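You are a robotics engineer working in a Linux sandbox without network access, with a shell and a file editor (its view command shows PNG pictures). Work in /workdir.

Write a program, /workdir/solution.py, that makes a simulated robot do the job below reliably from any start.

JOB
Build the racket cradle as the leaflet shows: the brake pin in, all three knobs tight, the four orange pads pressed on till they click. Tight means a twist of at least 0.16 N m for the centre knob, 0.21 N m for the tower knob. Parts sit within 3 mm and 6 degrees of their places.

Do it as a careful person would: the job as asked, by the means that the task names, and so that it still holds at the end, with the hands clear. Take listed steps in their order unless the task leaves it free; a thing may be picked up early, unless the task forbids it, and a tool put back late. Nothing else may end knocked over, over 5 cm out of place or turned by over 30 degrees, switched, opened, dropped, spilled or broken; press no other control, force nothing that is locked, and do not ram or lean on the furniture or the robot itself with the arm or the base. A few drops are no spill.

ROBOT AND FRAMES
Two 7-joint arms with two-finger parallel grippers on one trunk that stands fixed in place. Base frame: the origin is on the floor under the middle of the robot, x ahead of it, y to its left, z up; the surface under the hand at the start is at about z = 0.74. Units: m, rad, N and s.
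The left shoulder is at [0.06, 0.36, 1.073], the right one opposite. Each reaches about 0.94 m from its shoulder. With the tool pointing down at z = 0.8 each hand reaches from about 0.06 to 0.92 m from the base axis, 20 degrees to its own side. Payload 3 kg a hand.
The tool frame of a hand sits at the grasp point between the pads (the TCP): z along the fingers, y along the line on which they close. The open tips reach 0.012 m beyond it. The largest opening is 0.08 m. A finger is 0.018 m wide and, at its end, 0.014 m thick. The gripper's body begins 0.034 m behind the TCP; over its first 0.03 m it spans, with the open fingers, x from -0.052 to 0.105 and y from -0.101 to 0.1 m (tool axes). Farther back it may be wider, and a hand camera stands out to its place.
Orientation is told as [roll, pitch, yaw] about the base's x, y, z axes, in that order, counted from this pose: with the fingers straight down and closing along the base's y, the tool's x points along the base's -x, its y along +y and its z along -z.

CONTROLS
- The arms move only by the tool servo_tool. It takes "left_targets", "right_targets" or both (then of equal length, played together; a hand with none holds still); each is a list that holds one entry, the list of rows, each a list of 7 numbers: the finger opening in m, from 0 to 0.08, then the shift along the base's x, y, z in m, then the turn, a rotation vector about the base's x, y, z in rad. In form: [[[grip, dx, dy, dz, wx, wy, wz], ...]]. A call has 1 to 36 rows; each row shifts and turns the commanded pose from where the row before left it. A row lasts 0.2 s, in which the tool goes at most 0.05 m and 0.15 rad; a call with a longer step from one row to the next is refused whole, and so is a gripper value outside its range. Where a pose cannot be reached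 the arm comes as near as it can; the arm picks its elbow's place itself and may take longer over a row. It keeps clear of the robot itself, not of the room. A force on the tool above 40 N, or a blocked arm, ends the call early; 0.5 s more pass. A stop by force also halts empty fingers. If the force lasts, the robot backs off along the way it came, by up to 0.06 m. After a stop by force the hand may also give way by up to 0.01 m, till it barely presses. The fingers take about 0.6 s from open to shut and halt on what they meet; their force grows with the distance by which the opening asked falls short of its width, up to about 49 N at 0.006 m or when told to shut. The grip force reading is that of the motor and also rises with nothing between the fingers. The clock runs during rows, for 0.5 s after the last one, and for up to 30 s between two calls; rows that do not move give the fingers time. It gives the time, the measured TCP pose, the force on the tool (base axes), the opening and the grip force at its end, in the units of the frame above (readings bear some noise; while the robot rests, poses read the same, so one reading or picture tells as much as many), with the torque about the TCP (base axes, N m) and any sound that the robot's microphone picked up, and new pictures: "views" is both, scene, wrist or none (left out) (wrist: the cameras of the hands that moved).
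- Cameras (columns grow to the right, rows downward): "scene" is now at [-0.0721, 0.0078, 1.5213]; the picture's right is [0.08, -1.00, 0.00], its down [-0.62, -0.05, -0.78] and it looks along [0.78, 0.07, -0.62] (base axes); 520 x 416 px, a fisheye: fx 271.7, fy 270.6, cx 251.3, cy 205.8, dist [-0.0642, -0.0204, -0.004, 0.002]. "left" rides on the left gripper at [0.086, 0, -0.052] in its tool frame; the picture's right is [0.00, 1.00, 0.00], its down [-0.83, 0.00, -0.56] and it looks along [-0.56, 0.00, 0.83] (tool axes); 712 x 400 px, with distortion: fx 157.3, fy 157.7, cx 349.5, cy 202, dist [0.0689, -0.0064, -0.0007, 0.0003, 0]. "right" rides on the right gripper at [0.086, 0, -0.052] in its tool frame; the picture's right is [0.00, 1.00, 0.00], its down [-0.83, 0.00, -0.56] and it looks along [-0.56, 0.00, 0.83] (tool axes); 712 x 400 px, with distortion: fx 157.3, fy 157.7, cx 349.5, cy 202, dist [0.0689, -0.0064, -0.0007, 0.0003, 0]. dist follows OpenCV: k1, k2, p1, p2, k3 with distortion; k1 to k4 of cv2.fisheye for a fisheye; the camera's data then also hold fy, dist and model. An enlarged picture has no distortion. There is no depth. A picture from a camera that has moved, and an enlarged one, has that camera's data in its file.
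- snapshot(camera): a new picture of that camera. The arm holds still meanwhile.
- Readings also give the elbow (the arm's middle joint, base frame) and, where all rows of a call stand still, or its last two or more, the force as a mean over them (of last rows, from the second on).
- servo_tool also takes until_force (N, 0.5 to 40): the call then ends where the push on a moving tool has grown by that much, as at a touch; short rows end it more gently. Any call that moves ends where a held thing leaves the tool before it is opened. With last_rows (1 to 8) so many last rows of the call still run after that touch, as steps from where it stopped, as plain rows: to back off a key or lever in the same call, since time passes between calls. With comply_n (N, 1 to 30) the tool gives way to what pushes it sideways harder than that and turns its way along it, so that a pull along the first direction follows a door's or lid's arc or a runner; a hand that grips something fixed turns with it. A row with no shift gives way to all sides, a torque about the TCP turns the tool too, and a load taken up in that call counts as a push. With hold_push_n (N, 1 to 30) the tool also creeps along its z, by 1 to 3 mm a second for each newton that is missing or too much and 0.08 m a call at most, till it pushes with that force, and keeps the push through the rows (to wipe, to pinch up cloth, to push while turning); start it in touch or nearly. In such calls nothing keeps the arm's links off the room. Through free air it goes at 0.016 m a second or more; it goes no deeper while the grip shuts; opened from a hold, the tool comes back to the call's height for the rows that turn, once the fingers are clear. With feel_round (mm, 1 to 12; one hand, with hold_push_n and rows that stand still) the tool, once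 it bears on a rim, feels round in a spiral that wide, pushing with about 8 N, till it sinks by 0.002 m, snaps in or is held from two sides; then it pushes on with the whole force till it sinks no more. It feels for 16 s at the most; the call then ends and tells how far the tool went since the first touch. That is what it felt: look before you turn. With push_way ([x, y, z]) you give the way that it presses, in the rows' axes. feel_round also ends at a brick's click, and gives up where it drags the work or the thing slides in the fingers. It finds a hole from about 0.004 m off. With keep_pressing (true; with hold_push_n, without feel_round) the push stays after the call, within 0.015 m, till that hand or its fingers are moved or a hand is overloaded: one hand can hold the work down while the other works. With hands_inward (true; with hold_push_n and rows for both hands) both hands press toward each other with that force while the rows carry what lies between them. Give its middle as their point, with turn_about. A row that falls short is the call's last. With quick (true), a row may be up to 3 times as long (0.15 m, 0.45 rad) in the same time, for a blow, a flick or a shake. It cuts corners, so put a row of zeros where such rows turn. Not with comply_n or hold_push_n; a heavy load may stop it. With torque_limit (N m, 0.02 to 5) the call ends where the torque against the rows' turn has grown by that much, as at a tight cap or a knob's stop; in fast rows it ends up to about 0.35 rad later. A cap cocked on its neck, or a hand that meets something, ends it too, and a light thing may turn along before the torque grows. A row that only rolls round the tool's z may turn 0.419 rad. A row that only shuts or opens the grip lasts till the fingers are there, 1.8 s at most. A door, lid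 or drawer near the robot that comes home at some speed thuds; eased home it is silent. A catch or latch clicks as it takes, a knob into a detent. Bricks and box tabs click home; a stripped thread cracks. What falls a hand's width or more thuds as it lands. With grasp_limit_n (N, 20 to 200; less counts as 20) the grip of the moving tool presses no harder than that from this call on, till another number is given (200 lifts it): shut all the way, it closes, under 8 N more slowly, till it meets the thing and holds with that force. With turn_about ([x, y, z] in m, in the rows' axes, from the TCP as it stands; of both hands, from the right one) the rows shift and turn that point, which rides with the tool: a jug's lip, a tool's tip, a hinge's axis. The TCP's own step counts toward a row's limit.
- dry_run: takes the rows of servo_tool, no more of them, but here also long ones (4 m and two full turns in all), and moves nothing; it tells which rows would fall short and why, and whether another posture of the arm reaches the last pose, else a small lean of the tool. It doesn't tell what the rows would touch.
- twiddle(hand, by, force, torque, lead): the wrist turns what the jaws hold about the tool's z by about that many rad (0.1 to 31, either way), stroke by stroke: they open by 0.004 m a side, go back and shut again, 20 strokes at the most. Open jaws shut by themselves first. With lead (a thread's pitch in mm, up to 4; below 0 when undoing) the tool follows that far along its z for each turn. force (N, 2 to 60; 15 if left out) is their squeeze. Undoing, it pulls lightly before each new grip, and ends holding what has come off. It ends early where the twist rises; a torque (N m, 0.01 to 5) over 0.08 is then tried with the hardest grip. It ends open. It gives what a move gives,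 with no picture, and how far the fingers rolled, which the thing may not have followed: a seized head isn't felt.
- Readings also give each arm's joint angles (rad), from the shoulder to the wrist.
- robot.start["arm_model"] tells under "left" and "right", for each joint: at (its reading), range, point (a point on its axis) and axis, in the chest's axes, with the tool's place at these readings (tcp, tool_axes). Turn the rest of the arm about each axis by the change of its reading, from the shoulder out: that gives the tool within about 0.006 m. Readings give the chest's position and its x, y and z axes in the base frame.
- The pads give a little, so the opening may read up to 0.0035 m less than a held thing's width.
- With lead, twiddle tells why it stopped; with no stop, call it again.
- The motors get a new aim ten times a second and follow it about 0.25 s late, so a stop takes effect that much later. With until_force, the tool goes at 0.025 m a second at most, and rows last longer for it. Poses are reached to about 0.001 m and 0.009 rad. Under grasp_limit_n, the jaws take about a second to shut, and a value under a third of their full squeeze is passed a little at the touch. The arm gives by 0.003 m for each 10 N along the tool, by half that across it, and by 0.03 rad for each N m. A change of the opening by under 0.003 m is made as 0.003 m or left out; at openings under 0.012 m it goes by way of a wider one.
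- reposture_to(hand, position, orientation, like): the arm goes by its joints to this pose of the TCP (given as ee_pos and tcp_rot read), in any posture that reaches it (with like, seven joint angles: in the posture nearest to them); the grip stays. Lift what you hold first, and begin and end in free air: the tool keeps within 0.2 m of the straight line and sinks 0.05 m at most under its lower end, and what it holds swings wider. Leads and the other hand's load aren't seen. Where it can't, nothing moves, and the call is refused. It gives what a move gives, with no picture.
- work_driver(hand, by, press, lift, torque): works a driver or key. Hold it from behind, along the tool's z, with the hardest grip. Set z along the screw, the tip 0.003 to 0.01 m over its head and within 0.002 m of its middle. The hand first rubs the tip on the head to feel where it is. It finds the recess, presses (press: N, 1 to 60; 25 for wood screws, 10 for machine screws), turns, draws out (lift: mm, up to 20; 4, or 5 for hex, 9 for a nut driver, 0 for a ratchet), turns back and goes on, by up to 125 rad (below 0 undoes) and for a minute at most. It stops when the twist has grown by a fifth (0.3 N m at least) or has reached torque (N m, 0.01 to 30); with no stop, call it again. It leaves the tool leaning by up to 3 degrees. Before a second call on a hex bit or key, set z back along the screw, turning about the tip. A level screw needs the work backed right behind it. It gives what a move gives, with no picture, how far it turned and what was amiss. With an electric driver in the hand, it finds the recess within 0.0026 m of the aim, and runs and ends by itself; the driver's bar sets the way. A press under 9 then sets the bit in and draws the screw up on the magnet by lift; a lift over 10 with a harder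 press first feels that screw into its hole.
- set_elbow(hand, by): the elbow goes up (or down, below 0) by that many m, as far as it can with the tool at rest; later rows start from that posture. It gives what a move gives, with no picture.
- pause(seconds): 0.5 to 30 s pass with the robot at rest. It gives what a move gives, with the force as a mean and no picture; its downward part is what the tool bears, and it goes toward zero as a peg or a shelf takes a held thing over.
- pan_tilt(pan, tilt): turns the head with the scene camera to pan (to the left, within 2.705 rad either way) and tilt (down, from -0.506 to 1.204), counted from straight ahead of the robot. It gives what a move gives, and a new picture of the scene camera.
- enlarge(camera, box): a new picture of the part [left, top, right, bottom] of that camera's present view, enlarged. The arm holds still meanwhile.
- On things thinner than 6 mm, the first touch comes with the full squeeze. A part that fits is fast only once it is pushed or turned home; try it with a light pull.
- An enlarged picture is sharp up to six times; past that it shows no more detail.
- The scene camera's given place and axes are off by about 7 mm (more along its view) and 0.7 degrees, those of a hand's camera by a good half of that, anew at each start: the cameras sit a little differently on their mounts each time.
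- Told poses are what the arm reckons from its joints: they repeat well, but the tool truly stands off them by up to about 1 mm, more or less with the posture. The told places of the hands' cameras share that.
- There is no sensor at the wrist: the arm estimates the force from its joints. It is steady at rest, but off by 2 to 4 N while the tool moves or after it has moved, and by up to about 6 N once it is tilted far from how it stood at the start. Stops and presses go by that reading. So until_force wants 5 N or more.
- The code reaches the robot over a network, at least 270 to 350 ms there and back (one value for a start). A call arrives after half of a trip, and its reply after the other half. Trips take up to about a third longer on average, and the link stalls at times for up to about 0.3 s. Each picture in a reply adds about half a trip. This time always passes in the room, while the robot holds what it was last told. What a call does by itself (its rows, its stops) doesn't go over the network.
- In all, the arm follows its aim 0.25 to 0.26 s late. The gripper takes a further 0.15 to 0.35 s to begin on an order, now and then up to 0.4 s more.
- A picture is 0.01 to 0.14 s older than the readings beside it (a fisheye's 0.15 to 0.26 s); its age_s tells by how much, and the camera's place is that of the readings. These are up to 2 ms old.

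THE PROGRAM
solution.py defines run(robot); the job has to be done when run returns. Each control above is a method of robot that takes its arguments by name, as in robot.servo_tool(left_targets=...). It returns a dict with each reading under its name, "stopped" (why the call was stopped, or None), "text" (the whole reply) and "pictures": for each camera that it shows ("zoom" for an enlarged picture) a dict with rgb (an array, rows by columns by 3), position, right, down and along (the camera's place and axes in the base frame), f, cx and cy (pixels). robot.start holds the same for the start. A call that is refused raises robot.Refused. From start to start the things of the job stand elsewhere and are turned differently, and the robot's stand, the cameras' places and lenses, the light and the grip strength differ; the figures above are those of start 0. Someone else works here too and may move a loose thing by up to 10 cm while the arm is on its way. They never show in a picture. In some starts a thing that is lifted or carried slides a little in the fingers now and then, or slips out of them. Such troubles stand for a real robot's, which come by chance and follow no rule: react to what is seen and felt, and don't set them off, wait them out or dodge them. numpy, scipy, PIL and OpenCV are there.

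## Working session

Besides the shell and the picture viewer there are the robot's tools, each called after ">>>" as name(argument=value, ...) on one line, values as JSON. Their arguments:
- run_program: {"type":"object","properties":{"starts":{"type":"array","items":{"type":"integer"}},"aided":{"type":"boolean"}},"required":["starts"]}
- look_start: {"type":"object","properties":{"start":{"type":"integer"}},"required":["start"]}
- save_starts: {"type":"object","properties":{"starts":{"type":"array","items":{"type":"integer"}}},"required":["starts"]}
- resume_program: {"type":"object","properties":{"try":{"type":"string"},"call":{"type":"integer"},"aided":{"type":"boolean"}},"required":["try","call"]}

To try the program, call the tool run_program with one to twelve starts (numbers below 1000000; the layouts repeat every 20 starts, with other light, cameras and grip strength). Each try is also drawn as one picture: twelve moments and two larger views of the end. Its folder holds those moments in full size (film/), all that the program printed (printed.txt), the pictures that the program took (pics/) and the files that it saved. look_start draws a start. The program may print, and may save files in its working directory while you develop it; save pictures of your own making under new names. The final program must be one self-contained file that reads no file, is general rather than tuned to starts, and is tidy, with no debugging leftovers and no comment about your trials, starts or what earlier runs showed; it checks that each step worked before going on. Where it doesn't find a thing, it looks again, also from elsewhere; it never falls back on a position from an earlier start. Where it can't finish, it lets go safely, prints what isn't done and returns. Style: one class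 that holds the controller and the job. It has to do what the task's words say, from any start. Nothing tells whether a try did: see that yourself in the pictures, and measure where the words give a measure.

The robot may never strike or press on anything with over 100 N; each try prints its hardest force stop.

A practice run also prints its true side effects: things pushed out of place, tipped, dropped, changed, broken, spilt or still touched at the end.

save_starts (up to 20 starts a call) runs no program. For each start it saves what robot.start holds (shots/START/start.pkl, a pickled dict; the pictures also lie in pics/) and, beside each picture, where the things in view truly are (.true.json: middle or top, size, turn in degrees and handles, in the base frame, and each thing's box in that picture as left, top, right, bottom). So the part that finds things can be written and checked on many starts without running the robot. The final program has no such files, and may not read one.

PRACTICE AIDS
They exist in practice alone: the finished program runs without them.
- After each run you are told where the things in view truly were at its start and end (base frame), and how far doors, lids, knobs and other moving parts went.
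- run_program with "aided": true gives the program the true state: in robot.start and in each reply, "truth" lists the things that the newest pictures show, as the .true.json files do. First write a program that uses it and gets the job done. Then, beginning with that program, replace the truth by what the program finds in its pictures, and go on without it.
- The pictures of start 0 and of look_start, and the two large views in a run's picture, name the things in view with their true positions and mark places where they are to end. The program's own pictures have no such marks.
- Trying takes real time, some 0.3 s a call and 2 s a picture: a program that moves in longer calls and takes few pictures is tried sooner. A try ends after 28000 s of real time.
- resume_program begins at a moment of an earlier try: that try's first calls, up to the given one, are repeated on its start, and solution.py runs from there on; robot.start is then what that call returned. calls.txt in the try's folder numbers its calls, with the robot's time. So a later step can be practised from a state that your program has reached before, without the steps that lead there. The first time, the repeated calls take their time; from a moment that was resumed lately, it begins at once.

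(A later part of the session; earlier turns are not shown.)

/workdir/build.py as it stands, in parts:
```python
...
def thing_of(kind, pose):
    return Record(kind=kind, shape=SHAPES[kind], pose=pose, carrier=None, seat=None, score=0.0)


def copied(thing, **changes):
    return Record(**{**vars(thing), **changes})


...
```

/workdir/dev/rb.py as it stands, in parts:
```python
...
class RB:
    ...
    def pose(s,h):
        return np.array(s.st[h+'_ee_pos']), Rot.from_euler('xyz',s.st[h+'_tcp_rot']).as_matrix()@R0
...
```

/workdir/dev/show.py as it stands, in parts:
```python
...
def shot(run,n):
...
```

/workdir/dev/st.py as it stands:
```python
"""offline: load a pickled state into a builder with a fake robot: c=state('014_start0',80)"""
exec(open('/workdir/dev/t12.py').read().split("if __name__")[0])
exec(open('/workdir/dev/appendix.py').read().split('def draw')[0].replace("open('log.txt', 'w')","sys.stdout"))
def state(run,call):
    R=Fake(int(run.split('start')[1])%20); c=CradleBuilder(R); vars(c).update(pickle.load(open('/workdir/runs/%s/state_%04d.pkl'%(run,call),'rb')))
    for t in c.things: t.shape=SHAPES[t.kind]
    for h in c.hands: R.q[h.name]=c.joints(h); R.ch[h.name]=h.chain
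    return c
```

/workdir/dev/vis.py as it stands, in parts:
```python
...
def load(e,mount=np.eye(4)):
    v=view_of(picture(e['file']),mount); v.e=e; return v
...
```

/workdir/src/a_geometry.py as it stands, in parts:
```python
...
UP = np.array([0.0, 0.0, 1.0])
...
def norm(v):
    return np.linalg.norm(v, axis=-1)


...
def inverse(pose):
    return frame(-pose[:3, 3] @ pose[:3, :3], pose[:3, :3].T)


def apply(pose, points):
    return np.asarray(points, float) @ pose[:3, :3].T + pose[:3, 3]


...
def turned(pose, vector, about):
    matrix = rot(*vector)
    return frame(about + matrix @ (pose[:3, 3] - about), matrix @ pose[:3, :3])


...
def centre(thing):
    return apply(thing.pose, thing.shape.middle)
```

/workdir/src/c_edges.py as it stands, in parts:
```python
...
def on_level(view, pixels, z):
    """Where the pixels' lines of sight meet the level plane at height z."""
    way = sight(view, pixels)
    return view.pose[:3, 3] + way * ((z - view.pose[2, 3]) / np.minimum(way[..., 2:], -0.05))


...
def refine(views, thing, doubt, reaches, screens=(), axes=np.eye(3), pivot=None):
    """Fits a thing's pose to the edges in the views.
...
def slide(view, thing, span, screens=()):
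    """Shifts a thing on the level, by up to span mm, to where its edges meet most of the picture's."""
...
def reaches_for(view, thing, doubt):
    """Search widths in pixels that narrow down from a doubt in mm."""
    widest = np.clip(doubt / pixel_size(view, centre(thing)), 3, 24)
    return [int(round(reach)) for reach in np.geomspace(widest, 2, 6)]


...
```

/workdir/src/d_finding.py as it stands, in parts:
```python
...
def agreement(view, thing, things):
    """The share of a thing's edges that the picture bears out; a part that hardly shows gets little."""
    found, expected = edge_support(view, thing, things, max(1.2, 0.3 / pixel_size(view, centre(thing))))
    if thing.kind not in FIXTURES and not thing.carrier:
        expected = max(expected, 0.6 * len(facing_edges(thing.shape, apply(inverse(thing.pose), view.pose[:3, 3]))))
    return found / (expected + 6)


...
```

```bash
cd /workdir; grep -n "=== STEP" runs/029_start20/log.txt | tail -5; awk 'f&&/RuntimeError the pad is not/{print;exit} /=== STEP 15/{f=1} f' runs/029_start20/log.txt | sed -e 's/^ *//' -e 's/ q3 [^ ]* ey[^ ]*//' | grep -v "^> " | cut -c1-330 | tail -48
```

```text
1195:  === STEP 11 tower knob resume at call 556 cpu 72
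1321:  === STEP 12 pad resume at call 631 cpu 75
1397:  === STEP 13 pad resume at call 663 cpu 78
1469:  === STEP 14 pad resume at call 694 cpu 80
1683:  === STEP 15 pad resume at call 784 cpu 89
#845 t2228 servo_t r 4  (553.4 205.8 969.0 | yaw 45.0 slant 0.7) w0.0 F[-1, -1, -1] Tz-0.11  
#846 t2232 servo_t r 13  (558.1 207.4 983.0 | yaw -60.2 slant 0.1) w0.0 F[0, 0, 0] Tz0.09  
#847 picture 198 attempt/assemble/secure/height_over
TRUE support (303, 197, 888) y163 t0; pad (550, 204, 905) y132 t0; support (568, 108, 888) y-22 t0; knob (587, 101, 882) y53 t0; arm (312, 193, 879) y161 t0; block (576, 104, 826) y162 t0; pad (374, 264, 905) y-82 t0; knob (283, 203, 882) y73 t0
< track True arm(587.4 101.4 850.6 | yaw -17.2 lean 0.4) s0.87 
< height_over 0.01 pad(550.4 204.8 892.2 | yaw 60.8 lean 0.9) s0.62 
< secure pad(550.4 204.8 892.2 | yaw 60.8 lean 0.9) s0.62 
< mount pad(550.4 204.8 892.2 | yaw 60.8 lean 0.9) s0.62 cpu 5.5
#848 t2234 servo_t r 4  (444.3 105.3 963.9 | yaw -44.9 slant 17.3) w0.0 F[0, 0, 1] Tz-0.01  
#849 picture 199 attempt/assemble/square_bar/find_cradle
< track True base(436.2 153.1 740.0 | yaw 160.2 lean 0.0) s0.79 
< track True bar(435.3 152.8 789.0 | yaw 161.3 lean 0.1) s0.83 
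< from_above [right, (586.6 101.1 891.0 | yaw -15.0 slant 0.0)] 
#850 t2238 servo_t r 5  (587.3 100.8 935.3 | yaw -14.8 slant 0.2) w47.0 F[-1, 0, -1] Tz0.26  
#851 t2239 servo_t r 1  (586.1 101.3 916.6 | yaw -15.4 slant 0.3) w47.0 F[0, 0, 0] Tz0.06  
#852 t2242 servo_t r 9 {'until_force': 7.0} (587.7 101.3 891.4 | yaw -14.9 slant 0.2) w47.0 F[-1, -1, 1] Tz0.25  
#853 t2244 servo_t r 1 {'grasp_limit_n': 20} (587.6 101.3 891.5 | yaw -14.9 slant 0.2) w29.3 F[-1, -1, 1] Tz0.24  
#854 t2245 servo_t r 3 {'until_force': 15} (586.4 98.2 891.7 | yaw -16.0 slant 0.3) w29.3 F[2, 0, 1] Tz0.09  
#855 t2247 servo_t r 1 {'grasp_limit_n': 200} (586.3 98.3 891.5 | yaw -15.9 slant 0.3) w47.3 F[0, 1, 0] Tz0.19  
#856 t2248 servo_t r 3  (586.2 98.2 916.6 | yaw -15.9 slant 0.3) w47.3 F[0, -1, -1] Tz-0.03  
#857 t2250 servo_t r 1  (586.2 97.9 933.7 | yaw -15.9 slant 0.3) w47.3 F[0, -1, -2] Tz-0.03  
#858 t2251 servo_t r 3  (479.9 130.5 987.6 | yaw -15.2 slant 0.2) w47.3 F[0, -2, 0] Tz-0.01  
#859 picture 200 attempt/assemble/square_bar/find_cradle
TRUE knob (586, 98, 882) y52 t0; pad (496, 35, 906) y-20 t0; support (304, 199, 888) y162 t0; support (567, 105, 888) y-23 t0; knob (284, 206, 882) y72 t0; block (294, 202, 826) y-19 t0; block (575, 101, 826) y161 t0; pad (551, 202, 905) y131 t0; bar (435, 152, 839) y-20 t0; arm (557, 108, 879) y-18 t0
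< track True base(436.4 153.2 740.0 | yaw 160.2 lean 0.0) s0.79 
< track True bar(435.4 152.9 789.0 | yaw 160.3 lean 0.1) s0.83 
< square_bar  cpu 1.2
#860 t2256 repostu r 0  (299.9 -580.1 1119.9 | yaw -0.0 slant 0.1) w47.3 F[0, 0, 0] Tz0.18  
end base(436.4 153.2 740.0 | yaw 160.2 lean 0.0) s0.79
end left tray(480.8 419.7 740.0 | yaw 1.9 lean 0.0) s0.61
end right tray(495.5 -254.3 740.0 | yaw -0.1 lean 0.0) s0.75
end leaflet(762.4 133.5 740.0 | yaw 8.6 lean 0.0) s0.98
end ring(437.2 152.7 780.4 | yaw 9.1 lean 0.2) s0.93
end bar(435.4 152.9 789.0 | yaw 160.3 lean 0.1) s0.83
end pin(384.9 174.7 762.0 | yaw 169.5 lean 1.6) s0.62
end centre knob(436.0 154.2 801.0 | yaw 47.1 lean 0.1) s0.81
end block(295.0 204.7 801.1 | yaw -19.2 lean 0.9) s0.85
end block(575.5 102.1 801.0 | yaw 161.0 lean 0.3) s0.87
end arm(284.9 207.3 850.6 | yaw 159.3 lean 0.7) s0.82
end arm(586.9 101.1 850.6 | yaw -17.5 lean 0.4) s0.87
end support(284.8 206.9 861.1 | yaw 160.3 lean 0.1) s0.74
end support(586.1 99.1 861.0 | yaw -19.7 lean 0.1) s0.83
end tower knob(284.8 206.9 873.4 | yaw 30.0 lean 0.6) s0.85
end tower knob(585.9 98.7 873.0 | yaw 24.1 lean 0.6) s0.86
end pad(378.6 267.2 892.3 | yaw 29.2 lean 1.2) s0.80
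end pad(315.2 101.7 892.1 | yaw 35.6 lean 0.9) s0.77
end pad(496.8 36.6 892.0 | yaw 178.7 lean 0.8) s0.69
end pad(550.6 204.7 892.1 | yaw 60.5 lean 0.9) s0.62
```

```bash
cd /workdir; sed -n 1469,1560p runs/029_start20/log.txt | sed -e 's/^ *//' -e 's/ q3 [^ ]* ey[^ ]*//' | grep -v "^> " | awk '/measure_grasp/{f=1} f' | cut -c1-300 | head -36
```

```text
#705 picture 161 attempt/assemble/fetch/take/gauge_grasp/measure_grasp
TRUE pad (538, -329, 762) y127 t0
< measure_grasp  (541.7 -328.8 746.5 | yaw -12.2 lean 1.5) in tool [-2.1  -0.05 18.01] [ 0.4  1.8 15. ] 
< gauge_grasp  bias [-2.65 -0.    1.69] in tool [ 0.55 -0.05 16.31] 
#706 t1944 servo_t r 5 {'until_force': 14} (539.5 -328.5 778.9 | yaw 2.8 slant 0.3) w22.0 F[-1, -1, 0] Tz-0.25  
< take  pad(538.9 -328.9 748.0 | yaw -12.2 lean 0.1) s0.79 
< fetch plan[right c0.08 take(538.5 -329.2 764.0 | yaw 2.4 slant 0.1) w24 o38 early0.0 seat(489.3 35.7 894.8 | yaw 22.9 lean 0.1)] cpu 1.1
#707 t1946 servo_t r 7  (539.2 -328.9 934.7 | yaw 2.8 slant 0.3) w22.0 F[-1, 0, -2] Tz-0.11  
#708 t1951 servo_t r 17  (540.6 75.7 963.6 | yaw 37.7 slant 1.8) w22.0 F[0, -1, 0] Tz0.06  
#709 picture 162 attempt/assemble/insert/aim_at
TRUE pad (540, 75, 960) y162 t1
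< track False arm(584.1 92.6 851.0 | yaw -22.1 lean 0.1) s0.87 
#710 t1954 servo_t r 6  (450.1 193.4 963.3 | yaw 37.4 slant 17.2) w22.0 F[0, -1, -1] Tz0.04  
#711 picture 163 attempt/assemble/insert/aim_at/find_cradle
TRUE pad (449, 192, 960) y161 t18
< track True base(436.1 152.8 740.0 | yaw 160.3 lean 0.0) s0.79 
< track True bar(436.0 152.1 789.1 | yaw 157.8 lean 0.1) s0.83 
#712 t1957 servo_t r 6  (540.6 75.4 964.9 | yaw 38.1 slant 1.7) w22.0 F[-2, 0, -1] Tz-0.09  
#713 picture 164 attempt/assemble/insert/aim_at
TRUE pad (540, 75, 961) y163 t1
< track False arm(584.2 91.7 851.0 | yaw -22.2 lean 0.1) s0.87 
#714 t1960 servo_t r 6  (449.4 193.1 962.8 | yaw 38.0 slant 17.3) w22.0 F[-1, -2, -1] Tz0.04  
#715 picture 165 attempt/assemble/insert/aim_at/find_cradle
TRUE pad (448, 193, 960) y161 t18
< track True base(436.0 152.6 740.0 | yaw 160.3 lean 0.0) s0.79 
< track True bar(435.9 151.9 789.1 | yaw 157.8 lean 0.1) s0.83 
< aim_at  cpu 2.0
#716 t1963 servo_t r 7  (489.2 36.2 945.8 | yaw 37.9 slant 1.8) w22.0 F[-1, 0, 0] Tz0.02  
#717 picture 166 attempt/assemble/insert/measure_grasp
TRUE pad (489, 35, 943) y163 t1
< measure_grasp  (489.6 36.3 929.6 | yaw 23.0 lean 1.7) in tool [ 0.12 -0.2  16.19] [ 0.8 -0.  14.9] 
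#718 t1965 servo_t r 2  (489.7 34.2 936.9 | yaw 37.5 slant 0.9) w22.0 F[0, -2, -1] Tz0.14  
#719 t1967 servo_t r 3 {'until_force': 7.0} (489.5 35.6 929.1 | yaw 37.8 slant 0.7) w22.0 F[0, 0, 0] Tz0.07  
#720 t1969 servo_t r 10 {'until_force': 7.0} (489.8 34.2 922.2 | yaw 37.8 slant 0.7) w22.0 F[-1, -2, 2] Tz0.14 stopped in row 8 (right hand): TOUCH 
#721 t1987 servo_t r 2 {'hold_push_n': 8, 'feel_round': 4, 'push_way': [0, 0, -1]} (490.0 29.2 920.2 | yaw 38.2 slant 0.9) w22.0 F[0, 4, 7] Tz-0.10  the right tool went since the first touch: [0.0, -0.0045, -0.0014]
#722 t1989 servo_t r 6 {'until_force': 10} (489.9 27.5 918.9 | yaw 38.1 slant 0.6) w22.0 F[0, -2, -2] Tz0.09 stopped in row 5 (right hand): TOUCH 
```

```bash
cd /workdir; cat dev/t22.py dev/show.py | head -120; ls runs/029_start20/pics | head -3; cat dev/ed.py; cat dev/sim.py
```

```text
exec(open('/workdir/dev/show.py').read().split("if __name__")[0])
import collections
rows=collections.defaultdict(list)
for d in sorted(glob.glob('/workdir/runs/'+(sys.argv[1] if len(sys.argv)>1 else '02[79]')+'_start*')):
    run=d.split('/')[-1]; S=pickle.load(open(d+'/shots.pkl','rb')); prev=None
    for e in S:
        if not e['held'] or not e['tag'].endswith('measure_grasp') or not e['truth']: continue
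        k,p=e['held'][0]; c=centre(thing_of(k,p))
        T=[t for t in e['truth'] if NAME.get(t['name'])==k]
        if not T: continue
        t=min(T,key=lambda t:norm(np.array(t['centre'])*1e3-c)); tc=np.array(t['centre'])*1e3
        if norm(tc-c)>25: continue
        R=e['tool'][:3,:3]; err=(c-tc)@R; tin=(tc-e['tool'][:3,3])@R
        g='take' in e['tag']
        if g: prev=tin
        rows[k,g].append((run[2:].replace('_start','/'),e['n'],err,tin-prev if prev is not None else tin*0,t['tilt'],np.degrees(lean(p))))
for (k,g),r in sorted(rows.items()):
    E=np.array([x[2] for x in r]); m=np.median(E,0); D=E-m
    print('%-12s %s n%3d median %s sd %s'%(k,'gauge' if g else 'later',len(r),m.round(1),(1.48*np.median(np.abs(D),0)).round(2)),'| big:',' '.join('%s#%d%s moved%s'%(x[0],x[1],(x[2]-m).round(1),x[3].round(0)) for x in r if norm((x[2]-m)[:2])>2.0)[:330].replace('. ',' ').replace('  ',' '))
print('MOVED')
for (k,g),r in sorted(rows.items()):
    for x in r:
        if norm(x[3])>2.2: print(k,x[0],x[1],'moved',x[3].round(1),'err',x[2].round(1),'tilt',x[4],round(x[5],1))
"""show.py run n1 n2 ... [raw] : overlays of the program's belief after each of these pictures -> /tmp/a.png"""
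import sys,pickle
exec(open('/workdir/dev/vis.py').read())
def shot(run,n):
    d=glob.glob('/workdir/runs/'+run)[0]; S=pickle.load(open(d+'/shots.pkl','rb')); F=sorted(glob.glob(d+'/pics/*zoom.png'),key=lambda f:int(f.split('/')[-1].split('_')[0]))
    F=F[len(F)-len(S):] if len(F)>len(S) else F
    e=S[n]; v=view_of(picture(F[n]),e['told'],e['mount']) if 'told' in e else view_of(picture(F[n]),e['mount']); v.e=e; v.masks=colour_masks(v,e['tint'])
    v.screens=[Record(kind='hand',shape=hand_shape(e['width']),pose=e['tool'])]
    v.things=[]
    for k,p,s,c in e['things']:
        t=thing_of(k,p); t.score=s; t.carrier=c or None; v.things.append(t)
    v.held=[thing_of(k,p) for k,p in e['held']]
    return v
if __name__=='__main__':
    run=sys.argv[1]; ims=[]; ns=[a for a in sys.argv[2:] if a[0].isdigit()]
    ns=[i for a in ns for i in (range(int(a.split('-')[0]),int(a.split('-')[1])+1) if '-' in a else [int(a)])]
    for n in ns:
        v=shot(run,n); im=overlay(v,[] if 'raw' in sys.argv else v.things+v.held,scale=2 if len(ns)==1 else 1,label='label' in sys.argv)
        for c,w in (((0,0,0),3),((255,255,255),1)): cv2.putText(im,'%d %s'%(n,v.e['tag']),(4,14),0,.5,c,w)
        ims.append(im)
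    grid(ims,'/tmp/a.png',cols=1 if len(ns)==1 else 2 if len(ns)<7 else 3,scale=1 if len(ns)<7 else .7)
000_left.json
000_left.png
000_right.json
"""tiny edit helpers: with Ed('f_job') as e: e.rep(old,new); e.swap(start,end,new)"""
class Ed:
    def __init__(s,n): s.p='/workdir/'+(n if '.' in n else 'src/'+n+'.py')
    def __enter__(s): s.s=open(s.p).read(); return s
    def __exit__(s,t,*a):
        if t is None: open(s.p,'w').write(s.s)
    def rep(s,a,b,n=1):
        assert s.s.count(a)>=1,('missing',a)
        assert n==0 or s.s.count(a)==n,('count',s.s.count(a),a)
        s.s=s.s.replace(a,b)
    def swap(s,a,b,new):
        i=s.s.index(a); j=s.s.index(b,i+1); s.s=s.s[:i]+new+s.s[j:]
"""offline planning simulation: sim.py layouts seeds [v] ; vision is stubbed, motion follows the IK"""
exec(open('/workdir/dev/st.py').read())
import collections, traceback
RNG=np.random.default_rng(0)
def slide(*a,**k): pass
def refine(views,thing,doubt,*a,**k): pass
def agreement(*a): return .8
def shown_share(*a): return .5
def detect(*a,**k): return []
def find_hole_end(*a): pass
def edge_support(*a): return 1,1
def rate(views,thing,things): thing.score=.8; return .8
def settle(views,thing,things,doubt=3):
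    thing.true=getattr(thing,'true',thing.pose)
    thing.pose=shifted(turned(thing.true,RNG.normal(0,.004,3),centre(thing)),RNG.normal(0,.6,3)); thing.score=.8; return .8
class Robot(Fake):
    want=0; w={'left':80,'right':80}
    def servo_tool(s,**a):
        h='left' if 'left_targets' in a else 'right'; r=Fake.servo_tool(s,**a)
        r[h+'_gripper_width']=max(r[h+'_gripper_width'],s.want/1e3)
        if a.get('until_force',0)>20: r['heard']='snap'
        return r
    def twiddle(s,hand,**a): return dict(s.reply(hand),text='torque asked for')
class Sim(CradleBuilder):
    verbose=False
    def note(s,*a):
        s.notes.append(' '.join(short(x) for x in a))
        if s.verbose: print('   ',s.notes[-1])
    def picture(s,hand,*a):
        s.pics+=1; return Record(screens=[None],pose=s.tool(hand)@hand.camera,f=500)
    def notice(s,*a):
        for t in s.loose(): t.score=.8
        if s.dropped: s.things.append(s.dropped); s.dropped=None
    def measure_grasp(s,hand,gauge=None):
        if gauge: return
        hand.grasp=shifted(hand.grasp,RNG.normal(0,.3,3)*(1,0,1))
        if s.step==s.drop_step and hand.held.kind!='bar':
            s.drop_step=None; p=hand.held; hand.held=None; s.robot.want=0
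            a,b=p.pose[:3,3],s.tool(hand)[:3,3]; at=a+RNG.uniform(0,1)*(b-a); s.last_seen[p.kind].append(at)
            s.dropped=s.scatter(p,at,120,True); s.note('DROP',p); raise RuntimeError('dev slip')
    def height_over(s,part,*a):
        part.pose=part.carrier.pose@part.seat; CradleBuilder.height_over(s,part,*a); part.pose=part.carrier.pose@part.seat; return 0.0
    def scatter(s,p,at,far,tumble):
        others=s.without(p); H=height_map(others); F=height_map([t for t in others if t.kind in TRAYS])
        for _ in range(500):
            d=RNG.normal(size=2); spot=at[:2]+unit(d)*far*np.sqrt(RNG.uniform())
            rests=[r for r,_ in p.shape.rests if p.kind!='pin' or abs(r[2,2])<.01]
            axes=rot(0,0,RNG.uniform(0,6.28))@rests[RNG.integers(len(rests))] if tumble else rot(0,0,RNG.uniform(-.5,.5))@p.pose[:3,:3]
            T=resting(p.shape,axes,spot,others); pts=apply(T,p.shape.skin)
            if overlap(widened(H,2),pts)<.5 and (pts[:,:2]>s.bounds[0]).all() and (pts[:,:2]<s.bounds[1]).all():
                p.pose=p.true=T; break
        p.score=.8; return p
    def grip(s,part,plan,*a,**k):
        s.robot.want=plan.grip.width
        if s.verbose: s.note('take',part,plan)
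        return CradleBuilder.grip(s,part,plan,*a,**k)
    def let_go(s,hand,*a):
        s.robot.want=0; p=CradleBuilder.let_go(s,hand,*a)
        if apply(p.pose,p.shape.corners)[:,2].min()<TABLE+20 and p.kind!='pin':
            ups=np.vstack([r[2]@likenesses(p.kind)[:,:3,:3] for r,_ in p.shape.rests]); up=ups[(ups@p.pose[2,:3]).argmax()]
            p.pose=resting(p.shape,rot(*swing(p.pose[:3,:3]@up,UP))@p.pose[:3,:3],centre(p),s.without(p))
        p.true=p.pose; return p
    def put_down(s,part,plan,*a,**k):
        s.note('put',part,plan.hand,plan.seat); s.puts+=1; return CradleBuilder.put_down(s,part,plan,*a,**k)
    def drag(s,part,plan):
        s.note('drag',part,plan); s.puts+=100; return CradleBuilder.drag(s,part,plan)
    def inspect(s,hand,part):
        if s.step==s.move_step:
            s.move_step=None; s.scatter(part,centre(part),100,False); s.note('MOVE',part)
        return CradleBuilder.inspect(s,hand,part)
    def mount(s,kind,*a):
        s.step+=1
        if s.verbose: print('step',s.step,kind)
        return CradleBuilder.mount(s,kind,*a)
    def survey(s): pass
def make(layout,seed):
    global RNG; RNG=np.random.default_rng(seed*100+layout)
    f=sorted(glob.glob('/workdir/runs/02[34]_start%d/state_*.pkl'%layout))[0]
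    R=Robot(layout); c=Sim(R); vars(c).update(pickle.load(open(f,'rb')))
    for t in c.things: t.shape=SHAPES[t.kind]
    for h in c.hands: R.q[h.name]=c.joints(h); R.ch[h.name]=h.chain; c.readings.update(R.reply(h.name))
    fresh=Sim(R)
    for h,g in zip(c.hands,fresh.hands): h.home=g.home; [setattr(h,k,v) for k,v in vars(g).items() if not hasattr(h,k)]
    c.bounds[1,1]=np.clip(c.bounds[0,1]+1330,c.bounds[1,1]-30,c.bounds[1,1]+120)
    if layout==17 and c.of('leaflet')[0].pose[0,3]<500: c.of('leaflet')[0].pose=frame((700,-100,740))
    c.cradle=[c.base]; c.notes=[]; c.pics=c.puts=0; c.step=-1; c.dropped=None
    c.move_step=RNG.integers(16) if seed else None; c.drop_step=RNG.integers(16) if seed%2==0 and seed else None
    c.absent=[k for k in PARTS for _ in range(SHAPES[k].count-len(c.of(k)))]
    for k in c.absent: c.things.append(c.scatter(thing_of(k,np.eye(4)),centre(c.of(TRAYS[k not in TIPPING])[0]),130,False))
    return c
def one(a):
    global print
    import builtins
    c=make(*a); t=time.process_time(); out=[]
    print=lambda *x: (out.append(' '.join(map(str,x))),Sim.verbose and builtins.print(*x))
    try: c.build()
    except Exception: out.append(traceback.format_exc()[-600:])
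    print=builtins.print
    ok=out[-1]=='The cradle is built.'; cnt=collections.Counter(o.replace('; trying again','').split('. Not done')[0] for o in out if 'dev slip' not in o and o!='The cradle is built.')
    return ok,'%d/%d %s cpu%.0f calls%s puts%d %s %s %s'%(*a,'ok' if ok else 'FAIL@%d'%c.step,time.process_time()-t,c.robot.n,c.puts,c.absent or '',dict(cnt) or '','' if ok else [n for n in c.notes if n[:4] in('MOVE','DROP')])
if __name__=='__main__':
    rng=lambda s:[i for a in s.split(',') for i in (range(int(a.split('-')[0]),int(a.split('-')[-1])+1))]
    jobs=[tuple(map(int,a.split('/'))) for a in sys.argv[1].split(',')] if '/' in sys.argv[1] else [(l,s) for s in rng(sys.argv[2]) for l in rng(sys.argv[1])]; Sim.verbose='v' in sys.argv[3:]
    import multiprocessing as mp
    res=[]
    for ok,line in (map(one,jobs) if len(jobs)==1 else mp.Pool(2).imap(one,jobs)):
        res.append(ok)
        if not('q' in sys.argv[3:] and ok and '{' not in line): print(line[:420],flush=True)
    print(sum(res),'of',len(res))
```

```bash
cd /workdir; export OMP_NUM_THREADS=1 OPENBLAS_NUM_THREADS=1; cat dev/vis.py | head -30; python - <<'E'
import pickle
S=pickle.load(open('/workdir/runs/029_start20/shots.pkl','rb'))
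print(S[162].keys()); 
for t in S[162]['truth']:
    if 'arm' in t['name'] or 'bar' in t['name']: print(t)
E
sed -n 1,128p src/b_models.py | grep -n "def \|middle" 
```

```text
"""offline helpers: loads src pieces, data set views, truth things, overlays"""
import sys,glob,json,time
sys.path.insert(0,'/workdir/dev')
exec(compile(''.join(open(f).read() for f in sorted(glob.glob('/workdir/src/*.py'))),'/workdir/build.py','exec'))
open('/workdir/build.py','w').write(''.join(open(f).read() for f in sorted(glob.glob('/workdir/src/*.py'))))
from ds import *
from truth import truth
NAME={'cradle base':'base','thrust ring':'ring','turntable bar':'bar','brake pin':'pin','tower block':'block','shoulder arm':'arm','head support':'support','centre knob':'centre knob','tower knob':'tower knob','shoulder pad':'pad'}
def picture(f):
    j=json.load(open(f.replace('.png','.json'))); j['rgb']=np.ascontiguousarray(cv2.imread(f)[:,:,::-1]); return j
_view_of=view_of
def view_of(p,m,m2=None):
    if m2 is not None: return _view_of(p,m,m2)
    return _view_of(p,frame(np.array(p['position'])*1000,Rotation.from_matrix(np.array([p['right'],p['down'],p['along']]).T).as_matrix()),m)
def load(e,mount=np.eye(4)):
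    v=view_of(picture(e['file']),mount); v.e=e; return v
def true_things(s,flat=True):
    out=[]
    for t in truth(s):
        if t['name'] not in NAME or (flat and t['tilt']>1): continue
        k=NAME[t['name']]; R=rot(0,0,np.radians(t['yaw'])); c=np.array(t['centre'])*1e3; p=c-R@SHAPES[k].middle
        p[2]=740 if p[2]<744 else 748
        th=thing_of(k,frame(p,R)); th.true=t; out.append(th)
    return out
def overlay(v,things,scale=1,label=False,gamma=.75):
    im=np.ascontiguousarray(cv2.resize((255*(v.rgb/255)**gamma).astype(np.uint8),None,fx=scale,fy=scale,interpolation=cv2.INTER_CUBIC)[:,:,::-1])
    for t in things:
        E=visible_edges(v,t,things)
        if not len(E): continue
        m=match_edges(v,t.pose,E,2)
dict_keys(['n', 'tag', 'hand', 'mount', 'tool', 'width', 'tint', 'call', 'truth', 'things', 'held', 'bounds'])
{'name': 'turntable bar', 'centre': [0.436, 0.152, 0.839], 'size': [0.36, 0.045, 0.1], 'yaw': -22.0, 'tilt': 0, 'foot_top_z': [0.789, 0.889]}
{'name': 'shoulder arm', 'centre': [0.555, 0.102, 0.879], 'size': [0.09, 0.198, 0.056], 'yaw': -21.0, 'tilt': 0, 'foot_top_z': [0.851, 0.907]}
{'name': 'shoulder arm', 'centre': [0.316, 0.2, 0.879], 'size': [0.09, 0.198, 0.056], 'yaw': 157.0, 'tilt': 0, 'foot_top_z': [0.851, 0.907]}
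9:def base_shape():
18:def ring_shape():
23:def bar_shape():
33:def pin_shape():
40:def knob_shape(colour, radius, count):
49:def block_shape():
55:def arm_shape():
68:def support_shape():
76:def pad_shape():
84:def tray_shape(half, *extras):
90:def leaflet_shape():
97:def hand_shape(opening):
99:    def patch(x, y0, y1, side=1, out=0):
108:    return Record(solids=solids, middle=np.zeros(3), radius=1000.0)
121:def thing_of(kind, pose):
125:def copied(thing, **changes):
```

```bash
cd /workdir; export OMP_NUM_THREADS=1 OPENBLAS_NUM_THREADS=1; python dev/show.py 029_start20 162 163 166 167; sed -n 1469,1600p runs/029_start20/log.txt | sed -e 's/^ *//' -e 's/ q3 [^ ]* ey[^ ]*//' | grep -v "^> " | awk '/^#722/{f=1} f' | cut -c1-300 | head -12
```

```text
#722 t1989 servo_t r 6 {'until_force': 10} (489.9 27.5 918.9 | yaw 38.1 slant 0.6) w22.0 F[0, -2, -2] Tz0.09 stopped in row 5 (right hand): TOUCH 
#723 t1990 servo_t r 1  (489.1 26.4 919.5 | yaw 38.1 slant 0.9) w38.0 F[0, -1, -2] Tz0.02  heard: thud
#724 t1992 servo_t r 2  (488.8 26.4 939.1 | yaw 38.1 slant 0.9) w38.0 F[-1, 0, -1] Tz-0.14  
< let_go pad(489.9 27.4 902.7 | yaw 23.2 lean 0.3) s0.79 
< insert pad(489.9 27.4 902.7 | yaw 23.2 lean 0.3) s0.79 cpu 2.2
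#725 t1993 servo_t r 1  (488.8 26.6 951.1 | yaw 38.1 slant 0.9) w38.0 F[0, 0, -1] Tz0.02  
#726 t1996 servo_t r 10  (523.6 144.8 983.2 | yaw 120.5 slant 0.3) w38.0 F[0, -1, 0] Tz0.08  
#727 picture 167 attempt/assemble/secure/height_over
TRUE arm (313, 195, 879) y160 t0; pin (383, 170, 792) y-13 t0; pad (376, 265, 905) y-83 t0; pad (722, 192, 752) y-176 t90; bar (435, 152, 839) y-19 t0; arm (557, 109, 879) y-18 t0; knob (284, 205, 882) y73 t0; support (567, 106, 888) y-23 t0; support (304, 198, 888) y163 t0; ring (435, 152, 784) y-6
< track True arm(583.6 93.3 851.0 | yaw -20.3 lean 0.1) s0.87 
#728 t1998 servo_t r 4  (388.9 83.2 982.0 | yaw 104.5 slant 0.1) w38.0 F[0, -2, 0] Tz-0.01  
#729 picture 168 attempt/assemble/secure/height_over
```

View /tmp/a.png

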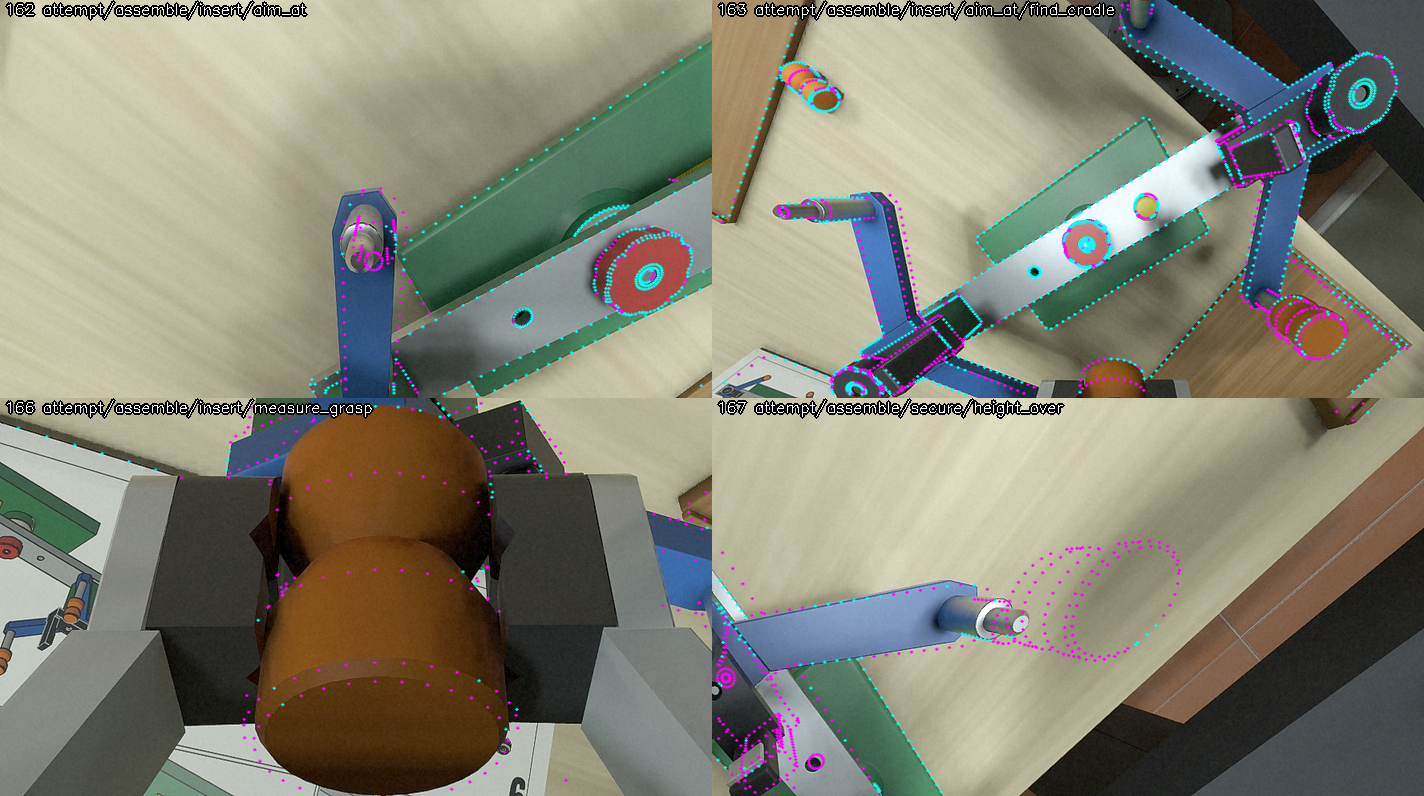

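```bash
cd /workdir; export OMP_NUM_THREADS=1 OPENBLAS_NUM_THREADS=1; cat > dev/t30.py <<'E'
"""narrow vs widened tracking on recorded aim views"""
exec(open('/workdir/dev/show.py').read().split("if __name__")[0])
import collections
def fit(view,thing,others,doubt,turn):
    height, tilt = (0.1, 0.003) if thing.kind == 'arm' else (0.02, 2e-4)
    trial = copied(thing, pose=turned(thing.pose, turn * UP, thing.pose[:3,3]))
    if doubt > 3: slide(view, trial, 2 * doubt, others)
    refine([view], trial, [doubt, doubt, height, tilt, tilt, doubt / 120], reaches_for(view, trial, min(doubt + 1,3) if len(sys.argv)>2 else doubt+1), others)
    return agreement(view, trial, others), trial
rows=collections.defaultdict(list)
for d in sorted(glob.glob('/workdir/runs/'+sys.argv[1]+'_start*')):
    run=d.split('/')[-1]; S=pickle.load(open(d+'/shots.pkl','rb'))
    for i,e in enumerate(S):
        if not e['tag'].endswith('aim_at') or not e['held']: continue
        k=e['held'][0][0]; ck={'pad':'arm'}.get(k,'base' if k in('ring','bar','pin','centre knob') else 'bar')
        v=shot(run,i); v.screens+=v.held
        before=[thing_of(a,p) for a,p,s,c in S[i-1]['things'] if a==ck and (c or a=='base')]
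        mid=on_level(v,v.size/2,850)
        if not before: continue
        th=min(before,key=lambda t:np.abs(norm((apply(t.pose,t.shape.corners)-mid)[:,:2])).min()); th.carrier=True
        others=[t for t in v.things if not(t.kind==ck and norm(centre(t)-centre(th))<30)]
        t0=time.process_time()
        s0,a=fit(v,th,others,2,0)
        W=[fit(v,th,others,5,t) for t in (0,.04,-.04,.08,-.08,.13,-.13)]
        j=int(np.argmax([w[0]-.2*abs(t) for w,t in zip(W,(0,.04,-.04,.08,-.08,.13,-.13))])); s1,b=W[j]
        pt=apply(inverse(th.pose),np.r_[on_level(v,v.size/2,th.pose[2,3]+50)])
        dd=norm(apply(a.pose,pt)-apply(b.pose,pt)); mv=norm(apply(th.pose,pt)-apply(b.pose,pt))
        rows[k].append((run[4:],i,s0,s1,dd,mv,j))
for k,r in rows.items():
    A=np.array([x[2:6] for x in r]); print('%-12s n%d narrow %.2f/%.2f wide %.2f/%.2f moved med %.1f max %.1f'%(k,len(r),A[:,0].min(),np.median(A[:,0]),A[:,1].min(),np.median(A[:,1]),np.median(A[:,3]),A[:,3].max()),'|',' '.join('%s#%d %.2f>%.2f d%.1f j%d'%(x[0][5:],x[1],x[2],x[3],x[4],x[6]) for x in r if x[4]>.7))
E
time python dev/t30.py 029 n
```

```text
ring         n9 narrow 0.79/0.82 wide 0.79/0.82 moved med 1.2 max 2.4 | 
bar          n9 narrow 0.69/0.75 wide 0.69/0.75 moved med 1.6 max 2.6 | 
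pin          n14 narrow 0.39/0.67 wide 0.50/0.69 moved med 0.5 max 7.1 | 21#34 0.39>0.79 d1.9 j0 26#35 0.63>0.50 d6.6 j0
centre knob  n9 narrow 0.71/0.79 wide 0.71/0.79 moved med 0.6 max 1.5 | 
block        n18 narrow 0.57/0.83 wide 0.57/0.84 moved med 1.1 max 3.9 | 22#58 0.83>0.90 d1.3 j0 26#59 0.73>0.79 d1.5 j0
arm          n19 narrow 0.19/0.80 wide 0.69/0.81 moved med 1.6 max 9.2 | 20#107 0.57>0.86 d1.8 j0 21#64 0.19>0.80 d4.2 j0 24#72 0.58>0.72 d0.7 j0 33#86 0.40>0.84 d2.5 j0 33#93 0.86>0.69 d9.3 j0 37#79 0.64>0.80 d0.8 j0
support      n17 narrow 0.42/0.73 wide 0.63/0.76 moved med 0.8 max 2.1 | 22#79 0.52>0.80 d1.0 j0 24#86 0.42>0.88 d2.1 j0
tower knob   n18 narrow 0.28/0.77 wide 0.70/0.77 moved med 1.0 max 2.7 | 21#94 0.55>0.82 d2.0 j0 22#93 0.28>0.76 d2.4 j0 26#103 0.45>0.76 d1.4 j0
pad          n37 narrow 0.06/0.76 wide 0.70/0.80 moved med 2.4 max 8.7 | 20#162 0.21>0.84 d4.4 j0 20#164 0.25>0.86 d4.1 j0 20#181 0.47>0.70 d1.4 j0 21#120 0.55>0.86 d3.5 j0 22#129 0.25>0.84 d4.5 j0 22#131 0.28>0.83 d4.2 j1 25#140 0.35>0.79 d4.4 j2 25#142 0.35>0.80 d4.7 j2 25#145 0.17>0.75 d8.3 j0 25#147 0.29>0.78 d4.7 j1 26#128 0.42>0.80 d5.0 j0 37#138 0.18>0.70 d5.4 j0 37#140 0.16>0.76 d5.5 j0 37#143 0.06>0.73 d8.9 j0 37#145 0.22>0.72 d5.1 j0
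real	0m55.735s
user	0m55.064s
sys	0m0.500s
```

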